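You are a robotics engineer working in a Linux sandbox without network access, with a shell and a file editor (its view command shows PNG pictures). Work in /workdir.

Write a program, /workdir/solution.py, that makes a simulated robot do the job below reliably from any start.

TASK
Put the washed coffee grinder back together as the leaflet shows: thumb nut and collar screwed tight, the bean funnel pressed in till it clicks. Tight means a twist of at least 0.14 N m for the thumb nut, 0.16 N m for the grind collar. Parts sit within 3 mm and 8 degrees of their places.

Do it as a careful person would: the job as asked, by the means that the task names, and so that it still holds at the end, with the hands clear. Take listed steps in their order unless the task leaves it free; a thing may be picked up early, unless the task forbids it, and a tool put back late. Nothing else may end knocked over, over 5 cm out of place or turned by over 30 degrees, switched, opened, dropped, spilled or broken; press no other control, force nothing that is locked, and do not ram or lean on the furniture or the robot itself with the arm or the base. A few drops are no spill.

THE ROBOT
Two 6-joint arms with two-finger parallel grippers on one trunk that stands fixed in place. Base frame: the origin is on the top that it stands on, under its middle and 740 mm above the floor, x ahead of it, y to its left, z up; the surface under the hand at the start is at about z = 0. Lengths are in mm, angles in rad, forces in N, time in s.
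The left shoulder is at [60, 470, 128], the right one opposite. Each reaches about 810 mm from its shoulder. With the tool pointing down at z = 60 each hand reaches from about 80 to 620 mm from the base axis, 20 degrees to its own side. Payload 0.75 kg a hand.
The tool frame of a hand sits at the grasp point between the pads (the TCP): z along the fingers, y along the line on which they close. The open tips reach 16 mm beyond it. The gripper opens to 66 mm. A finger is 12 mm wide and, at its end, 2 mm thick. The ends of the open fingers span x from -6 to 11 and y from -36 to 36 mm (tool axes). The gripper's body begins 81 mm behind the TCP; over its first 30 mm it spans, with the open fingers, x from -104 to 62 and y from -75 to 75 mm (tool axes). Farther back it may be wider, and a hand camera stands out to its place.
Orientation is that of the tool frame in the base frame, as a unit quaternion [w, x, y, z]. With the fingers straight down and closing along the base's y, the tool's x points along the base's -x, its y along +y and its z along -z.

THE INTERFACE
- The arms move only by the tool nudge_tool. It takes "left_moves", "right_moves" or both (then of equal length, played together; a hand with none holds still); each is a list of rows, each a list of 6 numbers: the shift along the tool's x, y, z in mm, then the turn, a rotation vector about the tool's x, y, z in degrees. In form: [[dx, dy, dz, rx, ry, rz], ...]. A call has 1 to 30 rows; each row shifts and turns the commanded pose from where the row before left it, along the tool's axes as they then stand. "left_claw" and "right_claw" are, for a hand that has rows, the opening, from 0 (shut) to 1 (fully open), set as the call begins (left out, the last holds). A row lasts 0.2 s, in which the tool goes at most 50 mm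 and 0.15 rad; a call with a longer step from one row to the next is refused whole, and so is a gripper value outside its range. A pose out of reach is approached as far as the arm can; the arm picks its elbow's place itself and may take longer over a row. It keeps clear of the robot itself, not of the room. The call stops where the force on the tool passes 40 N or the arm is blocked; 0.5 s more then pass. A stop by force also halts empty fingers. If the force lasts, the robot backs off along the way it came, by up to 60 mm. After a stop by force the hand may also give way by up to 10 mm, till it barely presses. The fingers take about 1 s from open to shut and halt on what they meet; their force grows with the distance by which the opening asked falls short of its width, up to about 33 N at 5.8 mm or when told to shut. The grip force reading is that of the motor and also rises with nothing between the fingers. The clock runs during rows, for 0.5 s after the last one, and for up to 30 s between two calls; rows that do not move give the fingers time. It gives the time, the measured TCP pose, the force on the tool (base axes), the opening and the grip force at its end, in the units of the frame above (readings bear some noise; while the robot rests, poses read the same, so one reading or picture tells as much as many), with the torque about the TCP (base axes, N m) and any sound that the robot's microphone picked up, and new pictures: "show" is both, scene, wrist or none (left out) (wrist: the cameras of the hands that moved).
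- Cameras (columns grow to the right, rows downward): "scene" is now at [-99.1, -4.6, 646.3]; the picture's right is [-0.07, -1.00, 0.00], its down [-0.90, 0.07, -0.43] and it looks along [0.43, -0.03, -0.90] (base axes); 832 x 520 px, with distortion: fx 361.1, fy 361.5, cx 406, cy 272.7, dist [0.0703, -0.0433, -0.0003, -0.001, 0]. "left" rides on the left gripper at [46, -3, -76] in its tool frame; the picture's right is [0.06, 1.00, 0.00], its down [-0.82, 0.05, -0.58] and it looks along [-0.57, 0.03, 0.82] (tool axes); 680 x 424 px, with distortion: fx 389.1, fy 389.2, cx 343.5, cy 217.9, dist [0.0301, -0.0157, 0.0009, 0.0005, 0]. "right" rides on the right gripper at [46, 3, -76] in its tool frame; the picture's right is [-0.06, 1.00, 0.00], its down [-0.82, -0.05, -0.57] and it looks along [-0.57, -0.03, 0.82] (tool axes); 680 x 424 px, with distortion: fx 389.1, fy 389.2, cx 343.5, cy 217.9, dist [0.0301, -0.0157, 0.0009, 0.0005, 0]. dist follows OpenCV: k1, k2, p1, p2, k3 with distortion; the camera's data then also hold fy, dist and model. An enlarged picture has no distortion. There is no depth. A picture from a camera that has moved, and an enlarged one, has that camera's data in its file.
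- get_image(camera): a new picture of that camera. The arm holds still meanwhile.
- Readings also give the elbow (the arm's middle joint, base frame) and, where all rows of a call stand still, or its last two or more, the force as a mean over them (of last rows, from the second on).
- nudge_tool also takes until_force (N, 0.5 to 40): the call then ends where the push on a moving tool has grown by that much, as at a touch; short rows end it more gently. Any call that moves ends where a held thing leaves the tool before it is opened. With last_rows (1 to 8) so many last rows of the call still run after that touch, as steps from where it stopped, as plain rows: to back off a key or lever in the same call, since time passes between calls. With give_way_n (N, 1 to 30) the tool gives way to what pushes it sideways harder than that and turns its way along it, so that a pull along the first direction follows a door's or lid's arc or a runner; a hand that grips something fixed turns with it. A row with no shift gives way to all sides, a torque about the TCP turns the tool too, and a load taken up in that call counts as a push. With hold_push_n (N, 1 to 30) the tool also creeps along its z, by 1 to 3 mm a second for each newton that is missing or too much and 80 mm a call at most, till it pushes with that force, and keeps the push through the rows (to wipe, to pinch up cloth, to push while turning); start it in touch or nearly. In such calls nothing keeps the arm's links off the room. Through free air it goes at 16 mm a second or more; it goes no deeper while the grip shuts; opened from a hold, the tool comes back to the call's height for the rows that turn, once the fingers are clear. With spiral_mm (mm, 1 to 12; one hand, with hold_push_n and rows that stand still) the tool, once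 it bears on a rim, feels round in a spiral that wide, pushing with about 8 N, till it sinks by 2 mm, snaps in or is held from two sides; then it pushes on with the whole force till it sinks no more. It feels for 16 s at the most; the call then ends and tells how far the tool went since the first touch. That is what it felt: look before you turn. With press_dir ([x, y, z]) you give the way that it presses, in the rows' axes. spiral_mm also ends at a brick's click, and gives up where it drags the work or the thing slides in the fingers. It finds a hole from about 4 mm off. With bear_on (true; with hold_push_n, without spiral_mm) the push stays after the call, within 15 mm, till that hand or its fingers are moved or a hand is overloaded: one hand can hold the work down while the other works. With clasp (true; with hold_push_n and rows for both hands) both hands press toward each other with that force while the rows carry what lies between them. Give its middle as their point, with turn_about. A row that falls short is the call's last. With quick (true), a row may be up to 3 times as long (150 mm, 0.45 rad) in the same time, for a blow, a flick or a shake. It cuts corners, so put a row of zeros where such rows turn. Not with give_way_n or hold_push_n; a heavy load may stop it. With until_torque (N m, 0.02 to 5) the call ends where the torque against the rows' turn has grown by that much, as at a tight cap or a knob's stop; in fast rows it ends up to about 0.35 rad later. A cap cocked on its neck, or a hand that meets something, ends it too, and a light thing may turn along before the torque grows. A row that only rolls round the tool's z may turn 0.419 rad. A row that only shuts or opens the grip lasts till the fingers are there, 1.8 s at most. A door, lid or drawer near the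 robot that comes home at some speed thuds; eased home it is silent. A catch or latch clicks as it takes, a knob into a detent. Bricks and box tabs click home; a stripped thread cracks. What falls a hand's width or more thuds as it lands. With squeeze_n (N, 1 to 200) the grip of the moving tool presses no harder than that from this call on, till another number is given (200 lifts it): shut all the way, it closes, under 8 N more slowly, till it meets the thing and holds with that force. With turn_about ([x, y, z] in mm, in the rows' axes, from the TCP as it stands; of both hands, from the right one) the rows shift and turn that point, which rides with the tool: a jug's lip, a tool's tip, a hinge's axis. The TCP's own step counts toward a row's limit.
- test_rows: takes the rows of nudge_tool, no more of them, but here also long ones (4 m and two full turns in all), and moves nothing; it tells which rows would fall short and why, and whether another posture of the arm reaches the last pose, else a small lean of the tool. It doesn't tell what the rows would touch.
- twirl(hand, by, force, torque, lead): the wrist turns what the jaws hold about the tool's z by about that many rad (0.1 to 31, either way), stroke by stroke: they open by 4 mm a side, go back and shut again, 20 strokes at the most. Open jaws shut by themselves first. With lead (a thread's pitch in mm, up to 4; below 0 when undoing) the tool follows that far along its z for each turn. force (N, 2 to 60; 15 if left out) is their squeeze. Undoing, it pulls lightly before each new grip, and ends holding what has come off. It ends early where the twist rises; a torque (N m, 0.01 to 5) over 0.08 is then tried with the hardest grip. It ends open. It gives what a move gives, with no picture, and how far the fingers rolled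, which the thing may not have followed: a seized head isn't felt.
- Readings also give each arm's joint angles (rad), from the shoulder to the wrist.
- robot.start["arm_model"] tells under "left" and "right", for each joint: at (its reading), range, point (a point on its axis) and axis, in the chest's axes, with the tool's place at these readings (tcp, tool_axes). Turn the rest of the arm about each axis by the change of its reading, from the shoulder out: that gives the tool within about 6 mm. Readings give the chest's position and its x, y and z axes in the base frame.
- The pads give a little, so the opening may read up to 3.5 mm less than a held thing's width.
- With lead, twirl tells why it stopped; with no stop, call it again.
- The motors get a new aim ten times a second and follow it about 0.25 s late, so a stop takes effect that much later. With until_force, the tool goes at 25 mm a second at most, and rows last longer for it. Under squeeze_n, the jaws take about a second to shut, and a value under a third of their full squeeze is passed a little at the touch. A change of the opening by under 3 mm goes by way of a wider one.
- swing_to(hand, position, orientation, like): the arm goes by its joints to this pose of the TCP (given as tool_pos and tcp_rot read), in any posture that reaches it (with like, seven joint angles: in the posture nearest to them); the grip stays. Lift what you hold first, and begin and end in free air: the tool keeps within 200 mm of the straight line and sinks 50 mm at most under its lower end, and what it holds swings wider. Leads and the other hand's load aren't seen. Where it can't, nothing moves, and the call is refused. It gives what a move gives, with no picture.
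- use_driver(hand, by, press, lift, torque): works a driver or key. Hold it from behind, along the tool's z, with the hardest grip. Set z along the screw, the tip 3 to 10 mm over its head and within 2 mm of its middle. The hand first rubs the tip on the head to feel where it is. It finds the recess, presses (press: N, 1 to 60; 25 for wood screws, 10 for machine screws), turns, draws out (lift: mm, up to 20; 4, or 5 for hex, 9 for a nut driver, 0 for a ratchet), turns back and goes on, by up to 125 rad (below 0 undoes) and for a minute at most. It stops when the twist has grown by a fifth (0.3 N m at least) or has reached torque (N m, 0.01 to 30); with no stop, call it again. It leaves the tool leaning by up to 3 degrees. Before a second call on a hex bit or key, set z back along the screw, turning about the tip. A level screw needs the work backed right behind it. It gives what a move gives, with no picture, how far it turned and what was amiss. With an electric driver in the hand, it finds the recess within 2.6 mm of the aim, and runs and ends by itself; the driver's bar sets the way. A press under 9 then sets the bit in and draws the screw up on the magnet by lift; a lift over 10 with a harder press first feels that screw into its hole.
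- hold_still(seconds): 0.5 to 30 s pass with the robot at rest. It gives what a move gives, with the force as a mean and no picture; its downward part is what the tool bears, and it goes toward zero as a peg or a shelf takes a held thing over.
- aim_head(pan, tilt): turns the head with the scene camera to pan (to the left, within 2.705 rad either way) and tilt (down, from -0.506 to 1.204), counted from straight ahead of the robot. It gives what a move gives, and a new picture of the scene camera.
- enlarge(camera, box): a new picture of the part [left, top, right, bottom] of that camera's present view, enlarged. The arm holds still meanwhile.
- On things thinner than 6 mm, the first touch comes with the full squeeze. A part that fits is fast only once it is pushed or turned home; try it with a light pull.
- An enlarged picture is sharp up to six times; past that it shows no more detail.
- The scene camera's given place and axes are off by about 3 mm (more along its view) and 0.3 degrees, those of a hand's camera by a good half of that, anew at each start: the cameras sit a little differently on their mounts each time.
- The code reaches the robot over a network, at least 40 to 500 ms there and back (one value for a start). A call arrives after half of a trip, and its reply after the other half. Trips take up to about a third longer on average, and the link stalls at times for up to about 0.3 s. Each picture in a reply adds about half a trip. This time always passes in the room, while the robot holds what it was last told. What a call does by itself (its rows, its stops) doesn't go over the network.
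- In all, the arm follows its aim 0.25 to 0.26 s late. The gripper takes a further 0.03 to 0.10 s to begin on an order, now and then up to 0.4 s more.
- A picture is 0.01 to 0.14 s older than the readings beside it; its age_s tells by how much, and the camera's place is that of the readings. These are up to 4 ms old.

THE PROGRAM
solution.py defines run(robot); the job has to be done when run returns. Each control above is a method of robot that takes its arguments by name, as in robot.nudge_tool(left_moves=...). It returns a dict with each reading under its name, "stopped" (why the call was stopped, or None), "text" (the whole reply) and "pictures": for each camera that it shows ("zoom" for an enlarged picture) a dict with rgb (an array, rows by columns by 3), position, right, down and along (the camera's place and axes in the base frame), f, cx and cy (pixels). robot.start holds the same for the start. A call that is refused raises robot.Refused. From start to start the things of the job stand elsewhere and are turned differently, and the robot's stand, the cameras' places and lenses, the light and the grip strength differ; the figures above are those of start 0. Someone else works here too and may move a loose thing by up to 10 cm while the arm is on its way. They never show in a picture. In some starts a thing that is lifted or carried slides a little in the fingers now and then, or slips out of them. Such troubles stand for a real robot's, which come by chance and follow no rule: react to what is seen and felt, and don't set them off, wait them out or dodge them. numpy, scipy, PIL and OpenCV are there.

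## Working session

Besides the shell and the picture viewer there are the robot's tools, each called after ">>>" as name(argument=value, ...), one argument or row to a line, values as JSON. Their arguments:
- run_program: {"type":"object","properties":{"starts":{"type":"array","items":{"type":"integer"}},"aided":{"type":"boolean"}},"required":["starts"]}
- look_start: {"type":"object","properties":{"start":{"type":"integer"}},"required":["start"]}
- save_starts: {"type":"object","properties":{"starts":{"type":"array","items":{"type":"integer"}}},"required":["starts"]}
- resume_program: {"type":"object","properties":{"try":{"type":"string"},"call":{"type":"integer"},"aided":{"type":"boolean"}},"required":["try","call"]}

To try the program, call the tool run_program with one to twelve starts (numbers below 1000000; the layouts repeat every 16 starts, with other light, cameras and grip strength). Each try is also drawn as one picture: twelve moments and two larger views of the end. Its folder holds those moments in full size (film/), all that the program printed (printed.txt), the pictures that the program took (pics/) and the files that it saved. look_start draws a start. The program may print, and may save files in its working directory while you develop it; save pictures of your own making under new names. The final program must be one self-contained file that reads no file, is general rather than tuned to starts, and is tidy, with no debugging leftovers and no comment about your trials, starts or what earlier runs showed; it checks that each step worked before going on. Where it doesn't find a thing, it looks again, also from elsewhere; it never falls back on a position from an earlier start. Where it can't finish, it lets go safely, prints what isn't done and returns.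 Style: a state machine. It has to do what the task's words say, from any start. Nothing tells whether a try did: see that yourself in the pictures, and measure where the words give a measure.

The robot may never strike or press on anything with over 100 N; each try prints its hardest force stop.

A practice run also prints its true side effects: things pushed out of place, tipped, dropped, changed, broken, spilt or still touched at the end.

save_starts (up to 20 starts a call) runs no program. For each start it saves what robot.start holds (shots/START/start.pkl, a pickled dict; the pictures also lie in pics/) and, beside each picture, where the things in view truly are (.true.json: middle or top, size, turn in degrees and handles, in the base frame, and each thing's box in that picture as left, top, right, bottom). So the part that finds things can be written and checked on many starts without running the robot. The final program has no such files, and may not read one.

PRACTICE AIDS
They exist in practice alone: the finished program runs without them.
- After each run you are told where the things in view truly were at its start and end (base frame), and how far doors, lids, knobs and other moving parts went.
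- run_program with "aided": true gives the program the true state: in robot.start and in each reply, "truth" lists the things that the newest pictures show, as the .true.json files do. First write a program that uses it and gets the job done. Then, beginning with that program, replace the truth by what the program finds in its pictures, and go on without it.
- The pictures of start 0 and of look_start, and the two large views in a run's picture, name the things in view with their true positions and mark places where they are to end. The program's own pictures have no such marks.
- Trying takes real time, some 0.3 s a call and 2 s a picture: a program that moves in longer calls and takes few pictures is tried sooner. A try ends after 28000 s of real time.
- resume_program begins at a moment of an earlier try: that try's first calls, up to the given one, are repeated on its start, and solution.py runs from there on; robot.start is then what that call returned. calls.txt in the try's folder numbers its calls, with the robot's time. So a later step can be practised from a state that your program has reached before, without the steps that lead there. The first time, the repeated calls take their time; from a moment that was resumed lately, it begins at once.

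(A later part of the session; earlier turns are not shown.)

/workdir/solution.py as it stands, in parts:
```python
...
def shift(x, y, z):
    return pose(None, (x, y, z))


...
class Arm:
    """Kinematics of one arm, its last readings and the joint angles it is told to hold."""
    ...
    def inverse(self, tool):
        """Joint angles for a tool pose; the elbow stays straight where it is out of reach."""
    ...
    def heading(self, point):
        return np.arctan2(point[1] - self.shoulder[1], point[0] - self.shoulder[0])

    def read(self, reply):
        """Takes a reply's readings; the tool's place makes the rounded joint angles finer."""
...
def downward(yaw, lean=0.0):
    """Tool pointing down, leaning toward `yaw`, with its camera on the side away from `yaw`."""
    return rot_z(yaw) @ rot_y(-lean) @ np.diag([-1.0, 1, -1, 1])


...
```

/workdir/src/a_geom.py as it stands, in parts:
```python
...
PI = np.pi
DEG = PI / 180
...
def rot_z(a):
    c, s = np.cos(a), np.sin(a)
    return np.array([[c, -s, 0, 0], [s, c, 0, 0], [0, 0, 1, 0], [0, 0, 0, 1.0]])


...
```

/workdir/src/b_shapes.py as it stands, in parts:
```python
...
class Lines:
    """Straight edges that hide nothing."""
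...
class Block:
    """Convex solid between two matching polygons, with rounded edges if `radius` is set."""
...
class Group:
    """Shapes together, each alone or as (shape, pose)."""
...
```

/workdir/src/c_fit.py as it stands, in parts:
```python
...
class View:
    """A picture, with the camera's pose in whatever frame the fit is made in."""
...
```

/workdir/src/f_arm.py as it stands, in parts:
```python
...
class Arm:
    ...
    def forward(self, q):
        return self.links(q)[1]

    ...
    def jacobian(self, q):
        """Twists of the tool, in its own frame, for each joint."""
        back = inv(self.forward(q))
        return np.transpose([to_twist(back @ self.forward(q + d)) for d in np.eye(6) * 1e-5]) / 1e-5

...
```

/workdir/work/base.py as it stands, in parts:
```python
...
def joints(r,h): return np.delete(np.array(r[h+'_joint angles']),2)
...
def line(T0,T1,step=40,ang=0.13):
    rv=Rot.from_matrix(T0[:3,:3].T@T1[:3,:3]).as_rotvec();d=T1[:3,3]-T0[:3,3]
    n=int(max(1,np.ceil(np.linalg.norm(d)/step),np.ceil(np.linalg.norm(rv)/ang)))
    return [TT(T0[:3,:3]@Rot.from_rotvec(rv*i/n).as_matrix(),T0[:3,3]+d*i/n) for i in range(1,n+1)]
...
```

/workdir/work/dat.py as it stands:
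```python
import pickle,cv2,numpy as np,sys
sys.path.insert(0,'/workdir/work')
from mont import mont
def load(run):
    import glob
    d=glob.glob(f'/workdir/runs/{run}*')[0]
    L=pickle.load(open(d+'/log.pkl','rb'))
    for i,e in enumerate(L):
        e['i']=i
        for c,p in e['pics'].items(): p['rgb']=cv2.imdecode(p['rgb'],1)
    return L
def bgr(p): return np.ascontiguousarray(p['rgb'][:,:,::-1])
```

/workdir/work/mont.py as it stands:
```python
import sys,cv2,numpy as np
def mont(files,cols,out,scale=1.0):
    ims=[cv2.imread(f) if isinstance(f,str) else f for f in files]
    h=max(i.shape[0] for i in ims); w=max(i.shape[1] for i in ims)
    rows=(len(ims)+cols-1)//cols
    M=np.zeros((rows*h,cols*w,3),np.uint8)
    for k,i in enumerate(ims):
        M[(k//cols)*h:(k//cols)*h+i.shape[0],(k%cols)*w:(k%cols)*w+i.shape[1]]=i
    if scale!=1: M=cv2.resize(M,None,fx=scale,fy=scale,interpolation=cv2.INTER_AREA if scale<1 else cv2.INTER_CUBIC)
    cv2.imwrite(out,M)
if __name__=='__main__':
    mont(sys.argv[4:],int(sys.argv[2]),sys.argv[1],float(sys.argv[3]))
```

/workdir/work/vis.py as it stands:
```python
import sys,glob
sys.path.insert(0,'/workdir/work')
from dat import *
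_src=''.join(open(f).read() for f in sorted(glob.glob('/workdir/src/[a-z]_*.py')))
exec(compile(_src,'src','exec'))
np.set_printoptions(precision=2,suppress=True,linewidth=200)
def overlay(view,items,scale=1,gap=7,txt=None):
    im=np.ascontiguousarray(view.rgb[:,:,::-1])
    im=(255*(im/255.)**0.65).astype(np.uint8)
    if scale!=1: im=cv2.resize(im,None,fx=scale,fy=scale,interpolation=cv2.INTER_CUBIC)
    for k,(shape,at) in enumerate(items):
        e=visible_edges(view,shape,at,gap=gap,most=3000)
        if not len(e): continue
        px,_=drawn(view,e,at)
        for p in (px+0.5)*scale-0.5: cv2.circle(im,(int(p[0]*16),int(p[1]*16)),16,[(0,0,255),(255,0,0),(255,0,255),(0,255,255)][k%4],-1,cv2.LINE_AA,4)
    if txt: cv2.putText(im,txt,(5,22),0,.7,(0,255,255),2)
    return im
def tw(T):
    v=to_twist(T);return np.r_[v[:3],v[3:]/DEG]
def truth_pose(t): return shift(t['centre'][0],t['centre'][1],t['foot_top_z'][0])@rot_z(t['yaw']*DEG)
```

```bash
cd /workdir; cut -c1-150 runs/006_start5/printed.txt | head -64
```

```text
left 0 relax True travel [-7.16 -5.1  -3.36] sag [-4.39 -9.08 -1.45  6.79  2.57 -0.45]
  down [ 2.32 -0.19 -4.  ] dq [ -4.42  13.23 -11.32   2.26   9.33   2.39]
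  trim [ 0.15  0.6  -4.55] want [10.62  6.02] got [-0.49 -0.61  0.48 10.14  7.91 -0.69]
  trim [-0.17  0.05 -5.52] want [ 1.86 -2.61] got [-0.23 -0.87  5.03  3.17 -5.93 -0.29]
  trim [-0.08 -0.24 -5.25] want [-0.69 -0.61] got [-0.15 -0.23 -0.09  0.58 -1.69  0.03]
  step [ 0.45 -0.29 -1.78] want [  0.    -3.88  20.04  -0.21 -16.12   1.17] got [ -0.47  -4.25  26.95  -0.5  -23.64   0.45]
  step [-0.27  0.15  0.51] want [  0.    -3.32  19.03  -0.23 -15.67   1.15] got [  0.24  -5.14  20.56   0.04 -16.44  -0.19]
  step [ 0.19 -0.09  0.5 ] want [  0.    -2.95  18.37  -0.24 -15.38   1.13] got [ -0.3   -0.85  12.95  -0.03 -11.01   0.24]
  creep [0.16 0.88 0.73]
left 1 relax False travel [-0.49  1.11  4.01] sag [ -4.28 -15.32  11.95   5.54  -5.78   0.97]
  down [ 0.27 -1.04 -4.04] dq [ 0.3  10.19 -4.83 -0.11  3.47  1.1 ]
  trim [-0.41  1.84 -4.5 ] want [-0.71  5.49] got [-0.39 -0.67  0.46 -1.25 14.35 -0.31]
  trim [ 0.49 -2.51 -1.92] want [ 1.59 -9.53] got [ -0.17   0.16  -5.29   4.54 -19.24   0.65]
  trim [ 0.59  2.02 -2.63] want [-2.49 12.96] got [ 0.1  -0.6   0.35 -9.35 20.77  3.1 ]
  step [-0.41 -0.47  0.1 ] want [  0.    -5.92  23.81   0.02 -17.86   1.04] got [  0.26 -11.95  34.66   2.14 -29.47  -0.28]
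  step [ 0.3  -0.22  0.18] want [  0.    -5.16  22.38  -0.01 -17.19   0.96] got [ -0.37  -3.47  18.95  -0.   -15.69   0.21]
  step [ 0.19 -0.42  0.12] want [  0.    -4.71  21.55  -0.02 -16.82   0.94] got [  0.    -1.79  16.21  -0.12 -14.05   1.5 ]
  creep [-0.12  0.35  0.48]
left 2 relax True travel [ 0.75  2.46 -2.13] sag [  1.69 -10.22  -9.79   3.1    3.81   1.82]
  down [-0.23 -2.5   1.17] dq [  3.25   9.71 -18.74  -1.63   8.73   0.24]
  trim [ 0.51 -0.78 -0.02] want [-7.02 11.26] got [  1.84  -0.67   3.41 -12.26   3.42   2.52]
  trim [-0.52  1.48 -0.89] want [0.45 4.9 ] got [ 1.21 -0.58  1.05 -3.88 11.95  4.44]
  trim [-1.38 -0.38 -0.07] want [ 1.17 -8.2 ] got [ 3.3  -0.77  0.13 -0.36 -7.28  2.62]
  step [-1.11  0.57  0.  ] want [  0.    -2.98  18.09   0.05 -15.11  -0.31] got [  2.37  -8.02  25.95  -2.49 -18.89   0.9 ]
  step [-0.61 -0.38 -0.51] want [  0.    -2.62  17.48   0.05 -14.86  -0.27] got [  2.01  -2.64  19.23  -1.58 -16.58   1.84]
  step [ 0.19 -1.07  2.99] want [  0.    -2.31  16.96   0.05 -14.65  -0.24] got [  1.    -0.92   6.02  -0.95 -10.75   1.5 ]
  creep [-0.2   0.21 -0.15]
left 3 relax False travel [-2.52 -0.27 -1.72] sag [  1.69 -19.21  13.45   6.46 -12.35  -4.78]
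  down [-2.39  0.09 -0.07] dq [ 4.44 -7.45 12.02 -0.58 -8.73 -4.87]
  trim [-1.63 -0.78  0.16] want [-10.67  -6.15] got [ 2.96 -0.34  0.73 -9.05 -6.95  0.98]
  trim [-0.93 -0.74  0.31] want [-9.32 -0.18] got [ 0.78 -0.08 -0.24 -5.31 -1.35 -0.11]
  trim [-1.27 -1.46  0.67] want [-6.04  1.29] got [ 2.98 -0.88  0.81 -4.43 -4.04  3.49]
  step [-0.66 -0.11 -1.7 ] want [  0.    -1.36  15.37   0.23 -13.98  -0.91] got [  0.38  -3.29  24.18   2.7  -21.78  -6.3 ]
  step [-0.3  -0.28  0.83] want [  0.    -1.03  14.86   0.26 -13.8   -0.94] got [  0.94  -1.56  13.22  -0.14 -13.29  -1.06]
  step [-0.29 -0.73  0.41] want [  0.    -0.85  14.59   0.27 -13.71  -0.93] got [  1.17  -0.51  13.3    0.28 -15.2    0.09]
  creep [-0.3   0.33  0.11]
left 4 relax True travel [-0.16 -2.06 -0.9 ] sag [ -0.2  -24.59  19.07   5.57  -8.23  -4.4 ]
  down [-2.26  1.21 -3.99] dq [ 1.52 -5.24 19.91  1.91 -5.27 -1.77]
  trim [-0.4  -1.32 -0.99] want [ -6.12 -12.1 ] got [  0.44  -0.12  -5.29  -1.95 -13.15   0.22]
  trim [-0.54 -0.13  1.03] want [-5.51  4.85] got [-0.39 -0.47 -6.95 -1.77 10.65 -0.56]
  trim [ 0.6  -2.25  4.83] want [-2.65 -1.01] got [ 0.9  -0.2  -8.41 -1.45 -7.21  0.68]
  step [-0.09 -0.68  0.95] want [  0.    -3.46  19.27   0.21 -15.79  -0.89] got [ -0.37  -2.04  14.35   3.62 -14.27  -3.9 ]
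  step [-0.93 -0.18  0.2 ] want [  0.    -3.17  18.75   0.23 -15.56  -0.93] got [  0.02  -4.75  20.89   4.73 -16.13  -0.5 ]
  step [-0.73 -0.26  0.2 ] want [  0.    -2.79  18.08   0.26 -15.26  -1.  ] got [  0.2   -2.47  16.71   3.56 -13.06  -6.33]
  creep [-0.01  0.11  0.97]
left 5 relax False travel [-2.12 -1.6   5.97] sag [ -4.44 -21.43  28.02   4.85 -17.15   2.85]
  down [ 1.19  2.39 -6.52] dq [ -3.32  -4.52  27.34  -0.48 -14.25   5.9 ]
  trim [ 1.27  0.38 -1.72] want [11.01 -9.24] got [ -2.26  -0.08 -12.14  10.57  -0.15  -2.65]
  trim [-0.16  0.16 -1.45] want [6.8  0.81] got [-0.12  0.05 -0.75  7.5   2.58  0.54]
  trim [ 0.51  0.57 -1.06] want [-0.38 -1.15] got [-1.39 -0.65 -0.16  0.01  0.55 -1.77]
  step [0.08 0.03 0.84] want [  0.    -2.22  17.11   0.56 -14.73  -2.23] got [ 0.06 -0.73 11.49 -0.27 -9.54 -1.17]
  step [ 1.36  0.49 -1.42] want [  0.    -2.    16.72   0.57 -14.57  -2.21] got [ -2.22  -0.92  19.21  -0.32 -16.41  -6.1 ]
  step [ 0.97  0.15 -1.36] want [  0.    -1.62  16.08   0.6  -14.3   -2.17] got [ -1.56  -0.74  19.02   0.4  -17.65  -3.46]
  creep [-0.08  0.37  0.44]
left 6 relax True travel [1.95 1.87 4.46] sag [  0.18 -11.66   5.79   5.61  -3.84  -0.73]
  down [-0.47 -0.97 -4.22] dq [ 1.47  7.18  0.92  0.74  1.14 -2.14]
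  trim [-0.38  0.09 -4.86] want [-4.85  3.05] got [ 0.15 -1.45  3.37 -3.86  1.19  1.24]
  trim [-1.05  0.44 -4.23] want [-1.33 -1.47] got [ 0.51 -0.73 -1.39  0.41  3.95  0.9 ]
  trim [ 0.35 -1.5  -4.34] want [-3.14 -4.96] got [ -0.03  -0.88   4.81  -0.04 -16.74  -0.42]
  step [-0.46  0.23  0.28] want [  0.    -3.12  18.42   0.38 -15.18  -1.99] got [  0.97  -8.88  27.52  -0.76 -23.26  -0.09]
  step [-0.34 -0.65  0.13] want [ -0.    -2.72  17.74   0.41 -14.89  -1.95] got [ -0.24  -3.06  18.7    4.49 -17.76  -8.04]
  step [ 0.08 -1.1   2.02] want [  0.    -2.42  17.22   0.46 -14.67  -2.  ] got [  0.18  -1.39  10.3    2.74 -13.94  -0.62]
  creep [-0.2   0.12 -0.03]
skip
```

```bash
cd /workdir/work; cat e3.py; cat an3.py; python an3.py | cut -c1-170 | head -130
```

```text
def run(robot):
    x=X(robot)
    r=x.call('get_image',camera='scene')
    b=np.array(x.truth['grinder body']['centre'])
    x.tag='fingers'
    for c in (1,0.75,0.5,0.25,0.1,0):
        x.call('nudge_tool',left_moves=[[0]*6],right_moves=[[0]*6],left_claw=c,right_claw=c,show='wrist')
        print(c,x.r['left_finger_gap'],x.r['left_gripper_force'],x.r['time'])
        if c in(0.5,0.25,0): 
            for h in SH: x.zoom(h,(340,170),140)
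    x.call('nudge_tool',left_moves=[[0]*6],right_moves=[[0]*6],left_claw=1,right_claw=1)
    for h in SH: x.jgo(h,TT(down(-0.2*SG[h]),[260,-520*SG[h],300]))
    h='left'
    s=b+[35,0,0];s[2]=225
    a=az(h,s)
    T=TT(down(a,0.25),s)
    x.jgo(h,TT(down(a,0.25),s+[0,0,50]))
    x.tag='steps'
    x.go(h,T,show='wrist');print('arrive',*x.err(h))
    for t in (0.5,1,2,4): 
        x.call('hold_still',seconds=t);print('hold',t,*x.err(h))
    def step(d,show=False):
        T=x.cmd[h].copy();T[:3,3]+=d
        x.go(h,T,show='wrist' if show else 'none')
        print(np.array(d),'meas',tcp(x.r,h)[:3,3]-s,'err',*x.err(h),'dq',1000*(ik(h,tcp(x.r,h))-ik(h,x.cmd[h])),x.r[h+'_ft_force'])
    for ax in np.eye(3):
        for k,sg in enumerate([1]*6+[-1]*10+[1]*4): step(ax*sg*1.0,k%2==1)
    x.tag='dither'
    for trial in range(4):
        T=x.cmd[h].copy();q=ik(h,T)
        sg=np.array([1,1,1,1,1,1.])*(-1)**trial
        P=[fk(h,q+sg*0.016*(0.75**k)*(-1)**k) for k in range(10) for _ in range(1+trial//2)]+[T]
        x.play(h,P,show='wrist');print('dither','meas',tcp(x.r,h)[:3,3]-s,'err',*x.err(h),'dq',1000*(ik(h,tcp(x.r,h))-ik(h,x.cmd[h])))
    x.save()
from ba import *
import fitbody4 as fb
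P=pickle.load(open('work/Pbody2.pkl','rb'));P.update(ax0=11.5,ax1=83.5,az0=40,az1=79.5)
S=fb.make(P)
L=load('005');B=shift(275,40,0)
import time
last=None
for g in hand_groups(L,['steps','dither']):
    t=time.time()
    cov=spread(6,3.5,inv(B)@g['tcp'])
    f=search(g['views'],S,B,cov)
    true=B@inv(f.pose)@g['tcp']
    D=true@inv(g['tcp'])
    ct=adjoint(inv(g['tcp'])@f.pose)@f.cov@adjoint(inv(g['tcp'])@f.pose).T
    print(g['i'],'%.2f'%f.support,f.count,g['tcp'][:3,3]-[310,40,225],true[:3,3]-g['tcp'][:3,3],tw(D)[3:],np.sqrt(np.diag(ct))*[1,1,1,57,57,57],'%.1f'%(time.time()-t))
ims=[bgr(e['pics']['zoom']) for e in L if e['tag']=='fingers' and 'zoom' in e['pics']]
ims=[(255*(i/255.)**.5).astype(np.uint8) for i in ims[0::2]]+[overlay(g['views'][0],[(S,f.pose)])]
mont(ims,2,'work/m1.png',1.2)Traceback (most recent call last):
  File "/workdir/work/an3.py", line 2, in <module>
    import fitbody4 as fb
  File "/workdir/work/fitbody4.py", line 32, in <module>
    P=pickle.load(open('work/Pbody.pkl','rb'))
                  ~~~~^^^^^^^^^^^^^^^^^^^^^^^
FileNotFoundError: [Errno 2] No such file or directory: 'work/Pbody.pkl'
```

```bash
cd /workdir; cat > work/x2.py <<'E'
import pickle
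def run(robot):
    arms={s:Arm(s,robot.start) for s in ('left','right')}
    STILL=[0.]*6;log=[]
    def play(aims,tag,tail=0,pace=40):
        rows={s:a.rows(aims[s],pace) for s,a in arms.items()}
        n=max(map(len,rows.values()))+tail
        rows={s:r+[STILL]*(n-len(r)) for s,r in rows.items()}
        for i in range(0,n,30):
            r=robot.nudge_tool(**{s+'_moves':rows[s][i:i+30] for s in rows})
            if r['stopped'] or any('reach' in x for x in r): print('STOP',r['text'])
        for s,a in arms.items(): a.read(r)
        log.append(dict(tag=tag,t=r['time'],**{s:(a.aim.copy(),a.joints.copy(),r[s+'_ft_force'],r[s+'_moment']) for s,a in arms.items()}))
    q0={}
    for s,a in arms.items():
        P=np.array([60+470*np.cos(.6),-a.sign*(470-470*np.sin(.6)),330.]);P[0]-=60
        q0[s]=a.inverse(shift(*P)@downward(a.heading(P),.3))
    play({s:[q0[s]] for s in arms},'go',3)
    W=np.array([1,2,2,1,1.3,1])*1e-3
    x=0
    for d,n in ((1,22),(-1,44),(1,44),(-1,22)):
        for k in range(n):
            x+=d;play({s:[q0[s]+x*W] for s in arms},'ramp')
    for n in (1,2,4,8,16):
        for d in (1,-1,-1,1,1,-1):
            play({s:list(np.linspace(a.aim,a.aim+d*W*25,n+1)[1:]) for s,a in arms.items()},f'n{n}')
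            play({s:[] for s in arms},f'w{n}',1)
            play({s:[] for s in arms},f'v{n}',3)
    pickle.dump(log,open('log.pkl','wb'))
E
cat src/[a-z]_*.py work/x2.py > solution.py; python -c "import matplotlib; print(matplotlib.__version__)"
```

```text
Traceback (most recent call last):
  File "<string>", line 1, in <module>
    import matplotlib; print(matplotlib.__version__)
    ^^^^^^^^^^^^^^^^^
ModuleNotFoundError: No module named 'matplotlib'
```

>>> run_program(
  starts=[1,2],
  aided=true,
)

```text
start 1: the program ran to its end; ended at 245 s after 223 calls; force stops 0; side effects: none; picture: runs/007_start1/film.png
truly, at the start (base frame, mm): dosing cup middle [197.0, -231.0, 31.0], turned -138.0 degrees; grounds chute middle [526.0, 22.0, 22.0], turned -54.0 degrees; sweeper wheel middle [252.0, 242.0, 5.0], turned 5.0 degrees; cone burr middle [197.0, -142.0, 11.0], turned 29.0 degrees; ring burr middle [242.0, 426.0, 12.0], turned 109.0 degrees; silicone seal middle [256.0, 344.0, 5.0], turned -96.0 degrees; finger guard middle [508.0, -133.0, 28.0], turned 86.0 degrees; funnel lid middle [490.0, -345.0, 16.0], turned 101.0 degrees; thumb nut middle [338.0, 321.0, 7.0], turned 106.0 degrees; grind collar middle [412.0, 170.0, 27.0], turned -9.0 degrees; bean funnel middle [343.0, -158.0, 40.0], turned 115.0 degrees; grinder body middle [325.0, 40.0, 99.0], turned -90.0 degrees; leaflet middle [588.0, 320.0, 133.0], turned -89.0 degrees
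truly, at the end (base frame, mm): dosing cup middle [197.0, -231.0, 31.0], turned -138.0 degrees; grounds chute middle [526.0, 22.0, 22.0], turned -54.0 degrees; sweeper wheel middle [252.0, 242.0, 5.0], turned 5.0 degrees; cone burr middle [197.0, -142.0, 11.0], turned 29.0 degrees; ring burr middle [242.0, 426.0, 12.0], turned 109.0 degrees; silicone seal middle [256.0, 344.0, 5.0], turned -96.0 degrees; finger guard middle [508.0, -133.0, 28.0], turned 86.0 degrees; funnel lid middle [490.0, -345.0, 16.0], turned 101.0 degrees; thumb nut middle [338.0, 321.0, 7.0], turned 106.0 degrees; grind collar middle [412.0, 170.0, 27.0], turned -9.0 degrees; bean funnel middle [343.0, -158.0, 40.0], turned 115.0 degrees; grinder body middle [325.0, 40.0, 99.0], turned -90.0 degrees; leaflet middle [588.0, 320.0, 133.0], turned -89.0 degrees

start 2: the program ran to its end; ended at 311 s after 223 calls; force stops 0; side effects: none; picture: runs/007_start2/film.png
truly, at the start (base frame, mm): dosing cup middle [124.0, -65.0, 31.0], turned -116.0 degrees; grounds chute middle [207.0, 467.0, 22.0], turned -85.0 degrees; sweeper wheel middle [51.0, 272.0, 5.0], turned 123.0 degrees; cone burr middle [425.0, 255.0, 11.0], turned -65.0 degrees; ring burr middle [316.0, 248.0, 12.0], turned -150.0 degrees; silicone seal middle [411.0, 386.0, 5.0], turned 34.0 degrees; finger guard middle [241.0, -254.0, 28.0], turned 114.0 degrees; funnel lid middle [471.0, -316.0, 16.0], turned 82.0 degrees; thumb nut middle [148.0, 205.0, 7.0], turned -111.0 degrees; grind collar middle [151.0, 79.0, 27.0], turned 165.0 degrees; bean funnel middle [378.0, -82.0, 40.0], turned 160.0 degrees; grinder body middle [325.0, 90.0, 99.0], turned -90.0 degrees; leaflet middle [573.0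, 402.0, 133.0], turned -86.0 degrees
truly, at the end (base frame, mm): dosing cup middle [124.0, -65.0, 31.0], turned -116.0 degrees; grounds chute middle [207.0, 467.0, 22.0], turned -85.0 degrees; sweeper wheel middle [51.0, 272.0, 5.0], turned 123.0 degrees; cone burr middle [425.0, 255.0, 11.0], turned -65.0 degrees; ring burr middle [316.0, 248.0, 12.0], turned -150.0 degrees; silicone seal middle [411.0, 386.0, 5.0], turned 34.0 degrees; finger guard middle [241.0, -254.0, 28.0], turned 114.0 degrees; funnel lid middle [471.0, -316.0, 16.0], turned 82.0 degrees; thumb nut middle [148.0, 205.0, 7.0], turned -111.0 degrees; grind collar middle [151.0, 79.0, 27.0], turned 165.0 degrees; bean funnel middle [378.0, -82.0, 40.0], turned 160.0 degrees; grinder body middle [325.0, 90.0, 99.0], turned -90.0 degrees; leaflet middle [573.0, 402.0, 133.0], turned -86.0 degrees
```

```bash
cd /workdir; cat > work/plot.py <<'E'
import cv2,numpy as np
COL=[(200,0,0),(0,0,220),(0,150,0),(180,0,180),(0,150,200),(90,90,90)]
def plot(series,title='',w=460,h=300,dots=True):
    im=np.full((h,w,3),255,np.uint8)
    X=np.concatenate([s[0] for s in series]);Y=np.concatenate([s[1] for s in series])
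    x0,x1,y0,y1=X.min(),X.max()+1e-9,Y.min(),Y.max()+1e-9
    f=lambda x,y:(int(40+(x-x0)/(x1-x0)*(w-50)),int(h-20-(y-y0)/(y1-y0)*(h-40)))
    def ticks(a,b):
        s=10**np.floor(np.log10((b-a)/3));s*=[1,2,5][int(np.searchsorted([2,5],(b-a)/3/s))]
        return np.arange(np.ceil(a/s),b/s)*s
    for y in ticks(y0,y1): cv2.line(im,f(x0,y),f(x1,y),(220,220,220));cv2.putText(im,'%g'%round(y,4),(0,f(x0,y)[1]+4),0,.4,(0,0,0))
    for x in ticks(x0,x1): cv2.line(im,f(x,y0),f(x,y1),(220,220,220));cv2.putText(im,'%g'%round(x,4),(f(x,y0)[0]-8,h-4),0,.4,(0,0,0))
    for k,(x,y) in enumerate(series):
        P=[f(a,b) for a,b in zip(x,y)]
        cv2.polylines(im,[np.array(P)],False,COL[k%6],1,cv2.LINE_AA)
        if dots:
            for p in P: cv2.circle(im,p,1,COL[k%6],-1)
    cv2.putText(im,title,(45,14),0,.5,(0,0,0))
    return im
E
cat > work/an5.py <<'E'
import pickle,sys
from plot import *
from mont import mont
ims=[]
for run in ('007_start1','007_start2'):
  L=pickle.load(open(f'/workdir/runs/{run}/log.pkl','rb'))
  for j in range(6):
    S=[]
    for s in ('left','right'):
        A=np.array([e[s][0][j] for e in L if e['tag']=='ramp'])*1e3;Q=np.array([e[s][1][j] for e in L if e['tag']=='ramp'])*1e3
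        S.append((A-A[0],Q-A[0]))
    ims.append(plot(S,f'{run} joint {j}: q vs aim',w=600,h=330))
mont(ims,3,'/workdir/work/m1.png')
np.set_printoptions(precision=1,suppress=True,linewidth=200)
for n in (1,2,4,8,16):
    for t in 'nv':
        E=[e for e in L if e['tag']==f'{t}{n}']
        print(t,n,' | '.join(' '.join('%3.0f'%((e['left'][0][j]-e['left'][1][j])*1e3) for e in E) for j in range(6)))
E
cd work; python an5.py
```

```text
n 1   2  -0   2   3   4  -2 |   1 -20 -19   8   6 -18 |  17  -2   1   4   7  -5 |   2  -6  -9   0  -3  -5 |  -5 -11 -10   3   1  -9 |   4  -0  -1   1  -1  -4
v 1   2   0   2   3   2  -1 |   1 -18 -18   7   6 -17 |  14   0   5   2   3  -3 |   2  -5 -10  -0  -1  -5 |  -5 -10 -11   4   1  -6 |   4   1   1   2  -1  -5
n 2   5   1   2   6   4   1 |   2 -17 -14   5   8 -18 |  12  -7 -11  10   8  -6 |  -1  -5  -9  -2   1  -5 |  -0  -4  -3  -1   0  -8 |   7  -3   1   3   2  -0
v 2   4   0   2   6   4   2 |   2 -16 -13   4   7 -17 |   8  -5 -10   9   5  -3 |  -2  -4  -9  -3   1  -3 |  -1  -4  -3  -1   1  -7 |   7  -3   1   3   2  -1
n 4   4   2   1   7   0   1 |   5 -20 -14   7   4 -18 |  10  -5 -10   7   6  -6 |   2  -3  -1   1   2  -4 |   2  -9  -6  -0  -4  -8 |   1   1   1   2   4   2
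v 4   4   3   1   6   1   1 |   3 -18 -13   6   2 -13 |   6  -4  -5   4   6  -6 |   1  -6  -1   0   1  -4 |   1  -6  -5  -0  -5  -2 |   1   2   1   2   4   2
n 8   8   4   1   6   5   2 |   6 -14 -16   9   7 -16 |   4 -11  -6   1   3  -8 |  -3  -9  -5  -2   1  -7 |   4  -2  -7   5   1  -6 |   4   4   1   5   2   3
v 8   7   5   4   6   5   2 |   6 -13 -13   9   6 -15 |   3  -9  -5  -2   2  -7 |  -3  -9  -6  -2   1  -6 |   3  -3  -5   5   0  -5 |   4   5   4   5   2   3
n 16   5   4   2   7   5   5 |   6 -19 -16  10   5 -15 |   4  -3  -9  -1   2  -7 |  -1  -7  -6  -2  -0  -5 |   4  -9  -8   4  -0  -6 |   4   5   2   5   4   2
v 16   3   4   1   4   5   5 |   6 -18 -15   7   4 -12 |   3  -1  -7  -2   2  -7 |  -1  -7  -6  -1  -1  -5 |   1  -9  -8   1  -1  -2 |   2   5   3   2   4   3
```

View /workdir/work/m1.png

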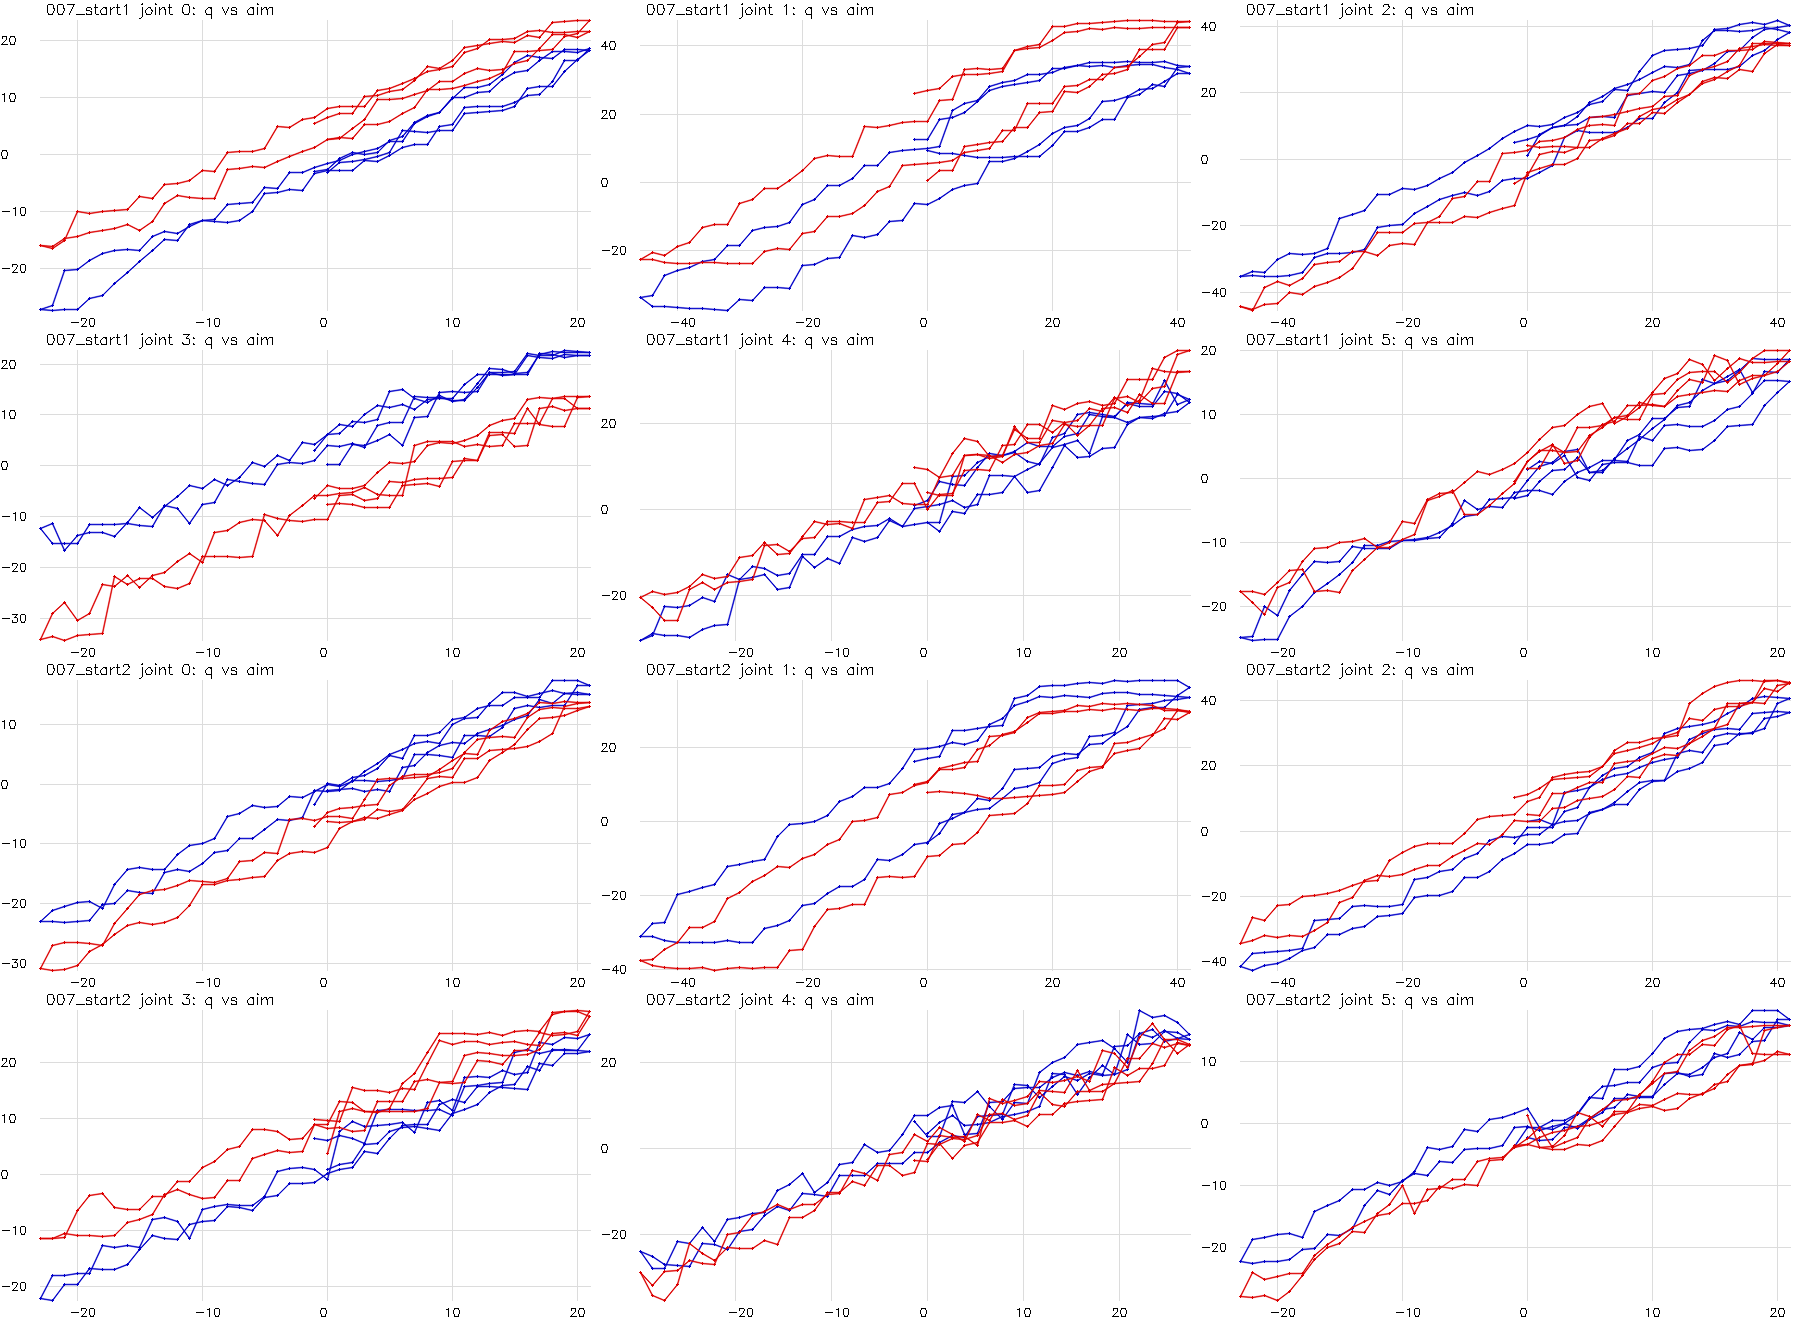

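```bash
cd /workdir/work; cat > an6.py <<'E'
from vis import *
from plot import *
st=pickle.load(open('/workdir/shots/1/start.pkl','rb'))
R=[];ims=[]
for run in ('007_start1','007_start2'):
  L=pickle.load(open(f'/workdir/runs/{run}/log.pkl','rb'))
  for s in ('left','right'):
    a=Arm(s,st)
    E=[e for e in L if e['tag']=='ramp']
    A=np.array([e[s][0] for e in E]);Q=np.array([e[s][1] for e in E])
    W=[];res=[]
    for j in range(6):
        best=None
        for w in np.arange(0,15,.5)*1e-3:
            p=[A[0,j]]
            for x in A[1:,j]: p.append(np.clip(p[-1],x-w,x+w))
            r=(Q[:,j]-p)[12:]
            if best is None or r.std()<best[0]: best=(r.std(),w,r)
        W.append(best[1]);res.append(best[2])
    res=np.array(res).T
    print(run,s,'W',np.array(W)*1e3,'bias',res.mean(0)*1e3,'sd',res.std(0)*1e3,'dsd',np.diff(res,axis=0).std(0)*1e3)
    res-=res.mean(0)
    J=a.jacobian(Q[0]);Rm=a.forward(Q[0])[:3,:3];X=np.c_[res@J[:3].T@Rm.T,res@J[3:].T@Rm.T/DEG]
    print('   tcp sd',X.std(0),'dsd',np.diff(X,axis=0).std(0),'ac',[round(float((res[k:]*res[:-k]).mean()/res.var()),2) for k in (1,2,3,5,8,12)])
    R.append(np.diff(res,axis=0))
    ims.append(plot([(np.arange(len(X)),X[:,k]) for k in range(3)],run+s,w=900,h=250))
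print(np.corrcoef(np.vstack(R).T))
mont(ims,2,'/workdir/work/m1.png')
for t0,t1 in ('nw','wv'):
    a=np.array([e[s][1] for e in L if e['tag'][0]==t0 for s in ('left','right')]);b=np.array([e[s][1] for e in L if e['tag'][0]==t1 for s in ('left','right')])
    print(t0,t1,(b-a).std(0)*1e3)
E
python an6.py
```

```text
007_start1 left W [ 1.5 10.   5.   1.   2.   1.5] bias [-2.76  2.92  3.15  4.4   0.72 -2.2 ] sd [1.41 2.02 2.61 1.75 2.33 2.47] dsd [1.11 1.91 1.8  1.76 2.63 1.36]
   tcp sd [0.43 0.4  0.99 0.15 0.17 0.11] dsd [0.35 0.42 0.98 0.17 0.18 0.06] ac [0.64, 0.46, 0.35, 0.21, 0.07, 0.11]
007_start1 right W [2.5 9.5 3.  1.5 1.  1.5] bias [ 4.46 13.41 -3.12 -7.85  5.96  1.7 ] sd [1.19 1.86 2.33 2.28 2.46 2.07] dsd [1.13 2.02 2.23 2.42 2.81 1.6 ]
   tcp sd [0.46 0.46 0.84 0.16 0.16 0.12] dsd [0.43 0.45 1.1  0.18 0.21 0.1 ] ac [0.48, 0.21, 0.12, 0.07, 0.11, 0.17]
007_start2 left W [ 1.5 11.   3.5  1.   2.   2. ] bias [-1.83  6.03 -0.89  2.69  2.36 -1.22] sd [1.19 2.12 2.49 1.72 2.52 2.02] dsd [1.2  1.8  2.02 1.96 2.96 1.31]
   tcp sd [0.41 0.49 0.79 0.14 0.14 0.09] dsd [0.43 0.51 0.9  0.16 0.18 0.06] ac [0.54, 0.34, 0.27, 0.26, 0.19, -0.01]
007_start2 right W [ 1.5 10.5  3.5  2.   1.5  1. ] bias [-7.19 -0.81  6.96  9.19 -1.19 -4.74] sd [1.34 1.82 2.92 1.85 2.45 2.13] dsd [1.18 1.72 2.06 1.75 2.93 1.44]
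   tcp sd [0.43 0.45 0.94 0.14 0.16 0.12] dsd [0.41 0.41 0.89 0.15 0.19 0.07] ac [0.6, 0.4, 0.3, 0.21, 0.11, 0.09]
[[ 1.    0.19  0.07 -0.42  0.1   0.6 ]
 [ 0.19  1.   -0.25  0.    0.7   0.1 ]
 [ 0.07 -0.25  1.   -0.   -0.43  0.11]
 [-0.42  0.   -0.    1.   -0.02 -0.37]
 [ 0.1   0.7  -0.43 -0.02  1.    0.03]
 [ 0.6   0.1   0.11 -0.37  0.03  1.  ]]
n w [0.8  1.37 1.63 1.02 1.59 1.04]
w v [0.45 0.55 0.89 0.43 0.64 0.29]
```

```bash
cd /workdir/work; cat > chk2.py <<'E'
from vis import *
import json
def post(r,z0,z1,n=12):
    a=(np.arange(n)+.5)*2*PI/n;c=np.c_[np.cos(a),np.sin(a)]*r/np.cos(PI/n)
    return Block(np.c_[c,np.full(n,z0)],np.c_[c,np.full(n,z1)])
LEAF=Block([(-96,-210,0),(42,-210,265),(96,-210,0)],[(-96,210,0),(42,210,265),(96,210,0)])
ims=[]
for s in (11,12,9,1):
    st=pickle.load(open(f'/workdir/shots/{s}/start.pkl','rb'));T={t['name']:t for t in json.load(open(f'/workdir/shots/{s}/pics/000_scene.true.json'))['things']}
    v=View(st['pictures']['scene']);l=T['leaflet']
    items=[(LEAF,shift(*l['centre'][:2],0)@rot_z((l['yaw']+90)*DEG)),(Group(post(60,0,20),post(25,0,400)),np.eye(4)),
      (Group(*[(Group(post(100,0,25),post(75,0,128)),shift(60,y,0)) for y in (470,-470)]),np.eye(4)),(Lines(*[[(x,-600,0),(x,600,0)] for x in (600,700,800)],*[[(-200,y,0),(800,y,0)] for y in (-600,600)]),np.eye(4))]
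    ims.append(overlay(v,items,gap=4,txt=str(s)))
mont(ims,2,'/workdir/work/m1.png',1.1)
E
python chk2.py
```

```text
(no output)
```

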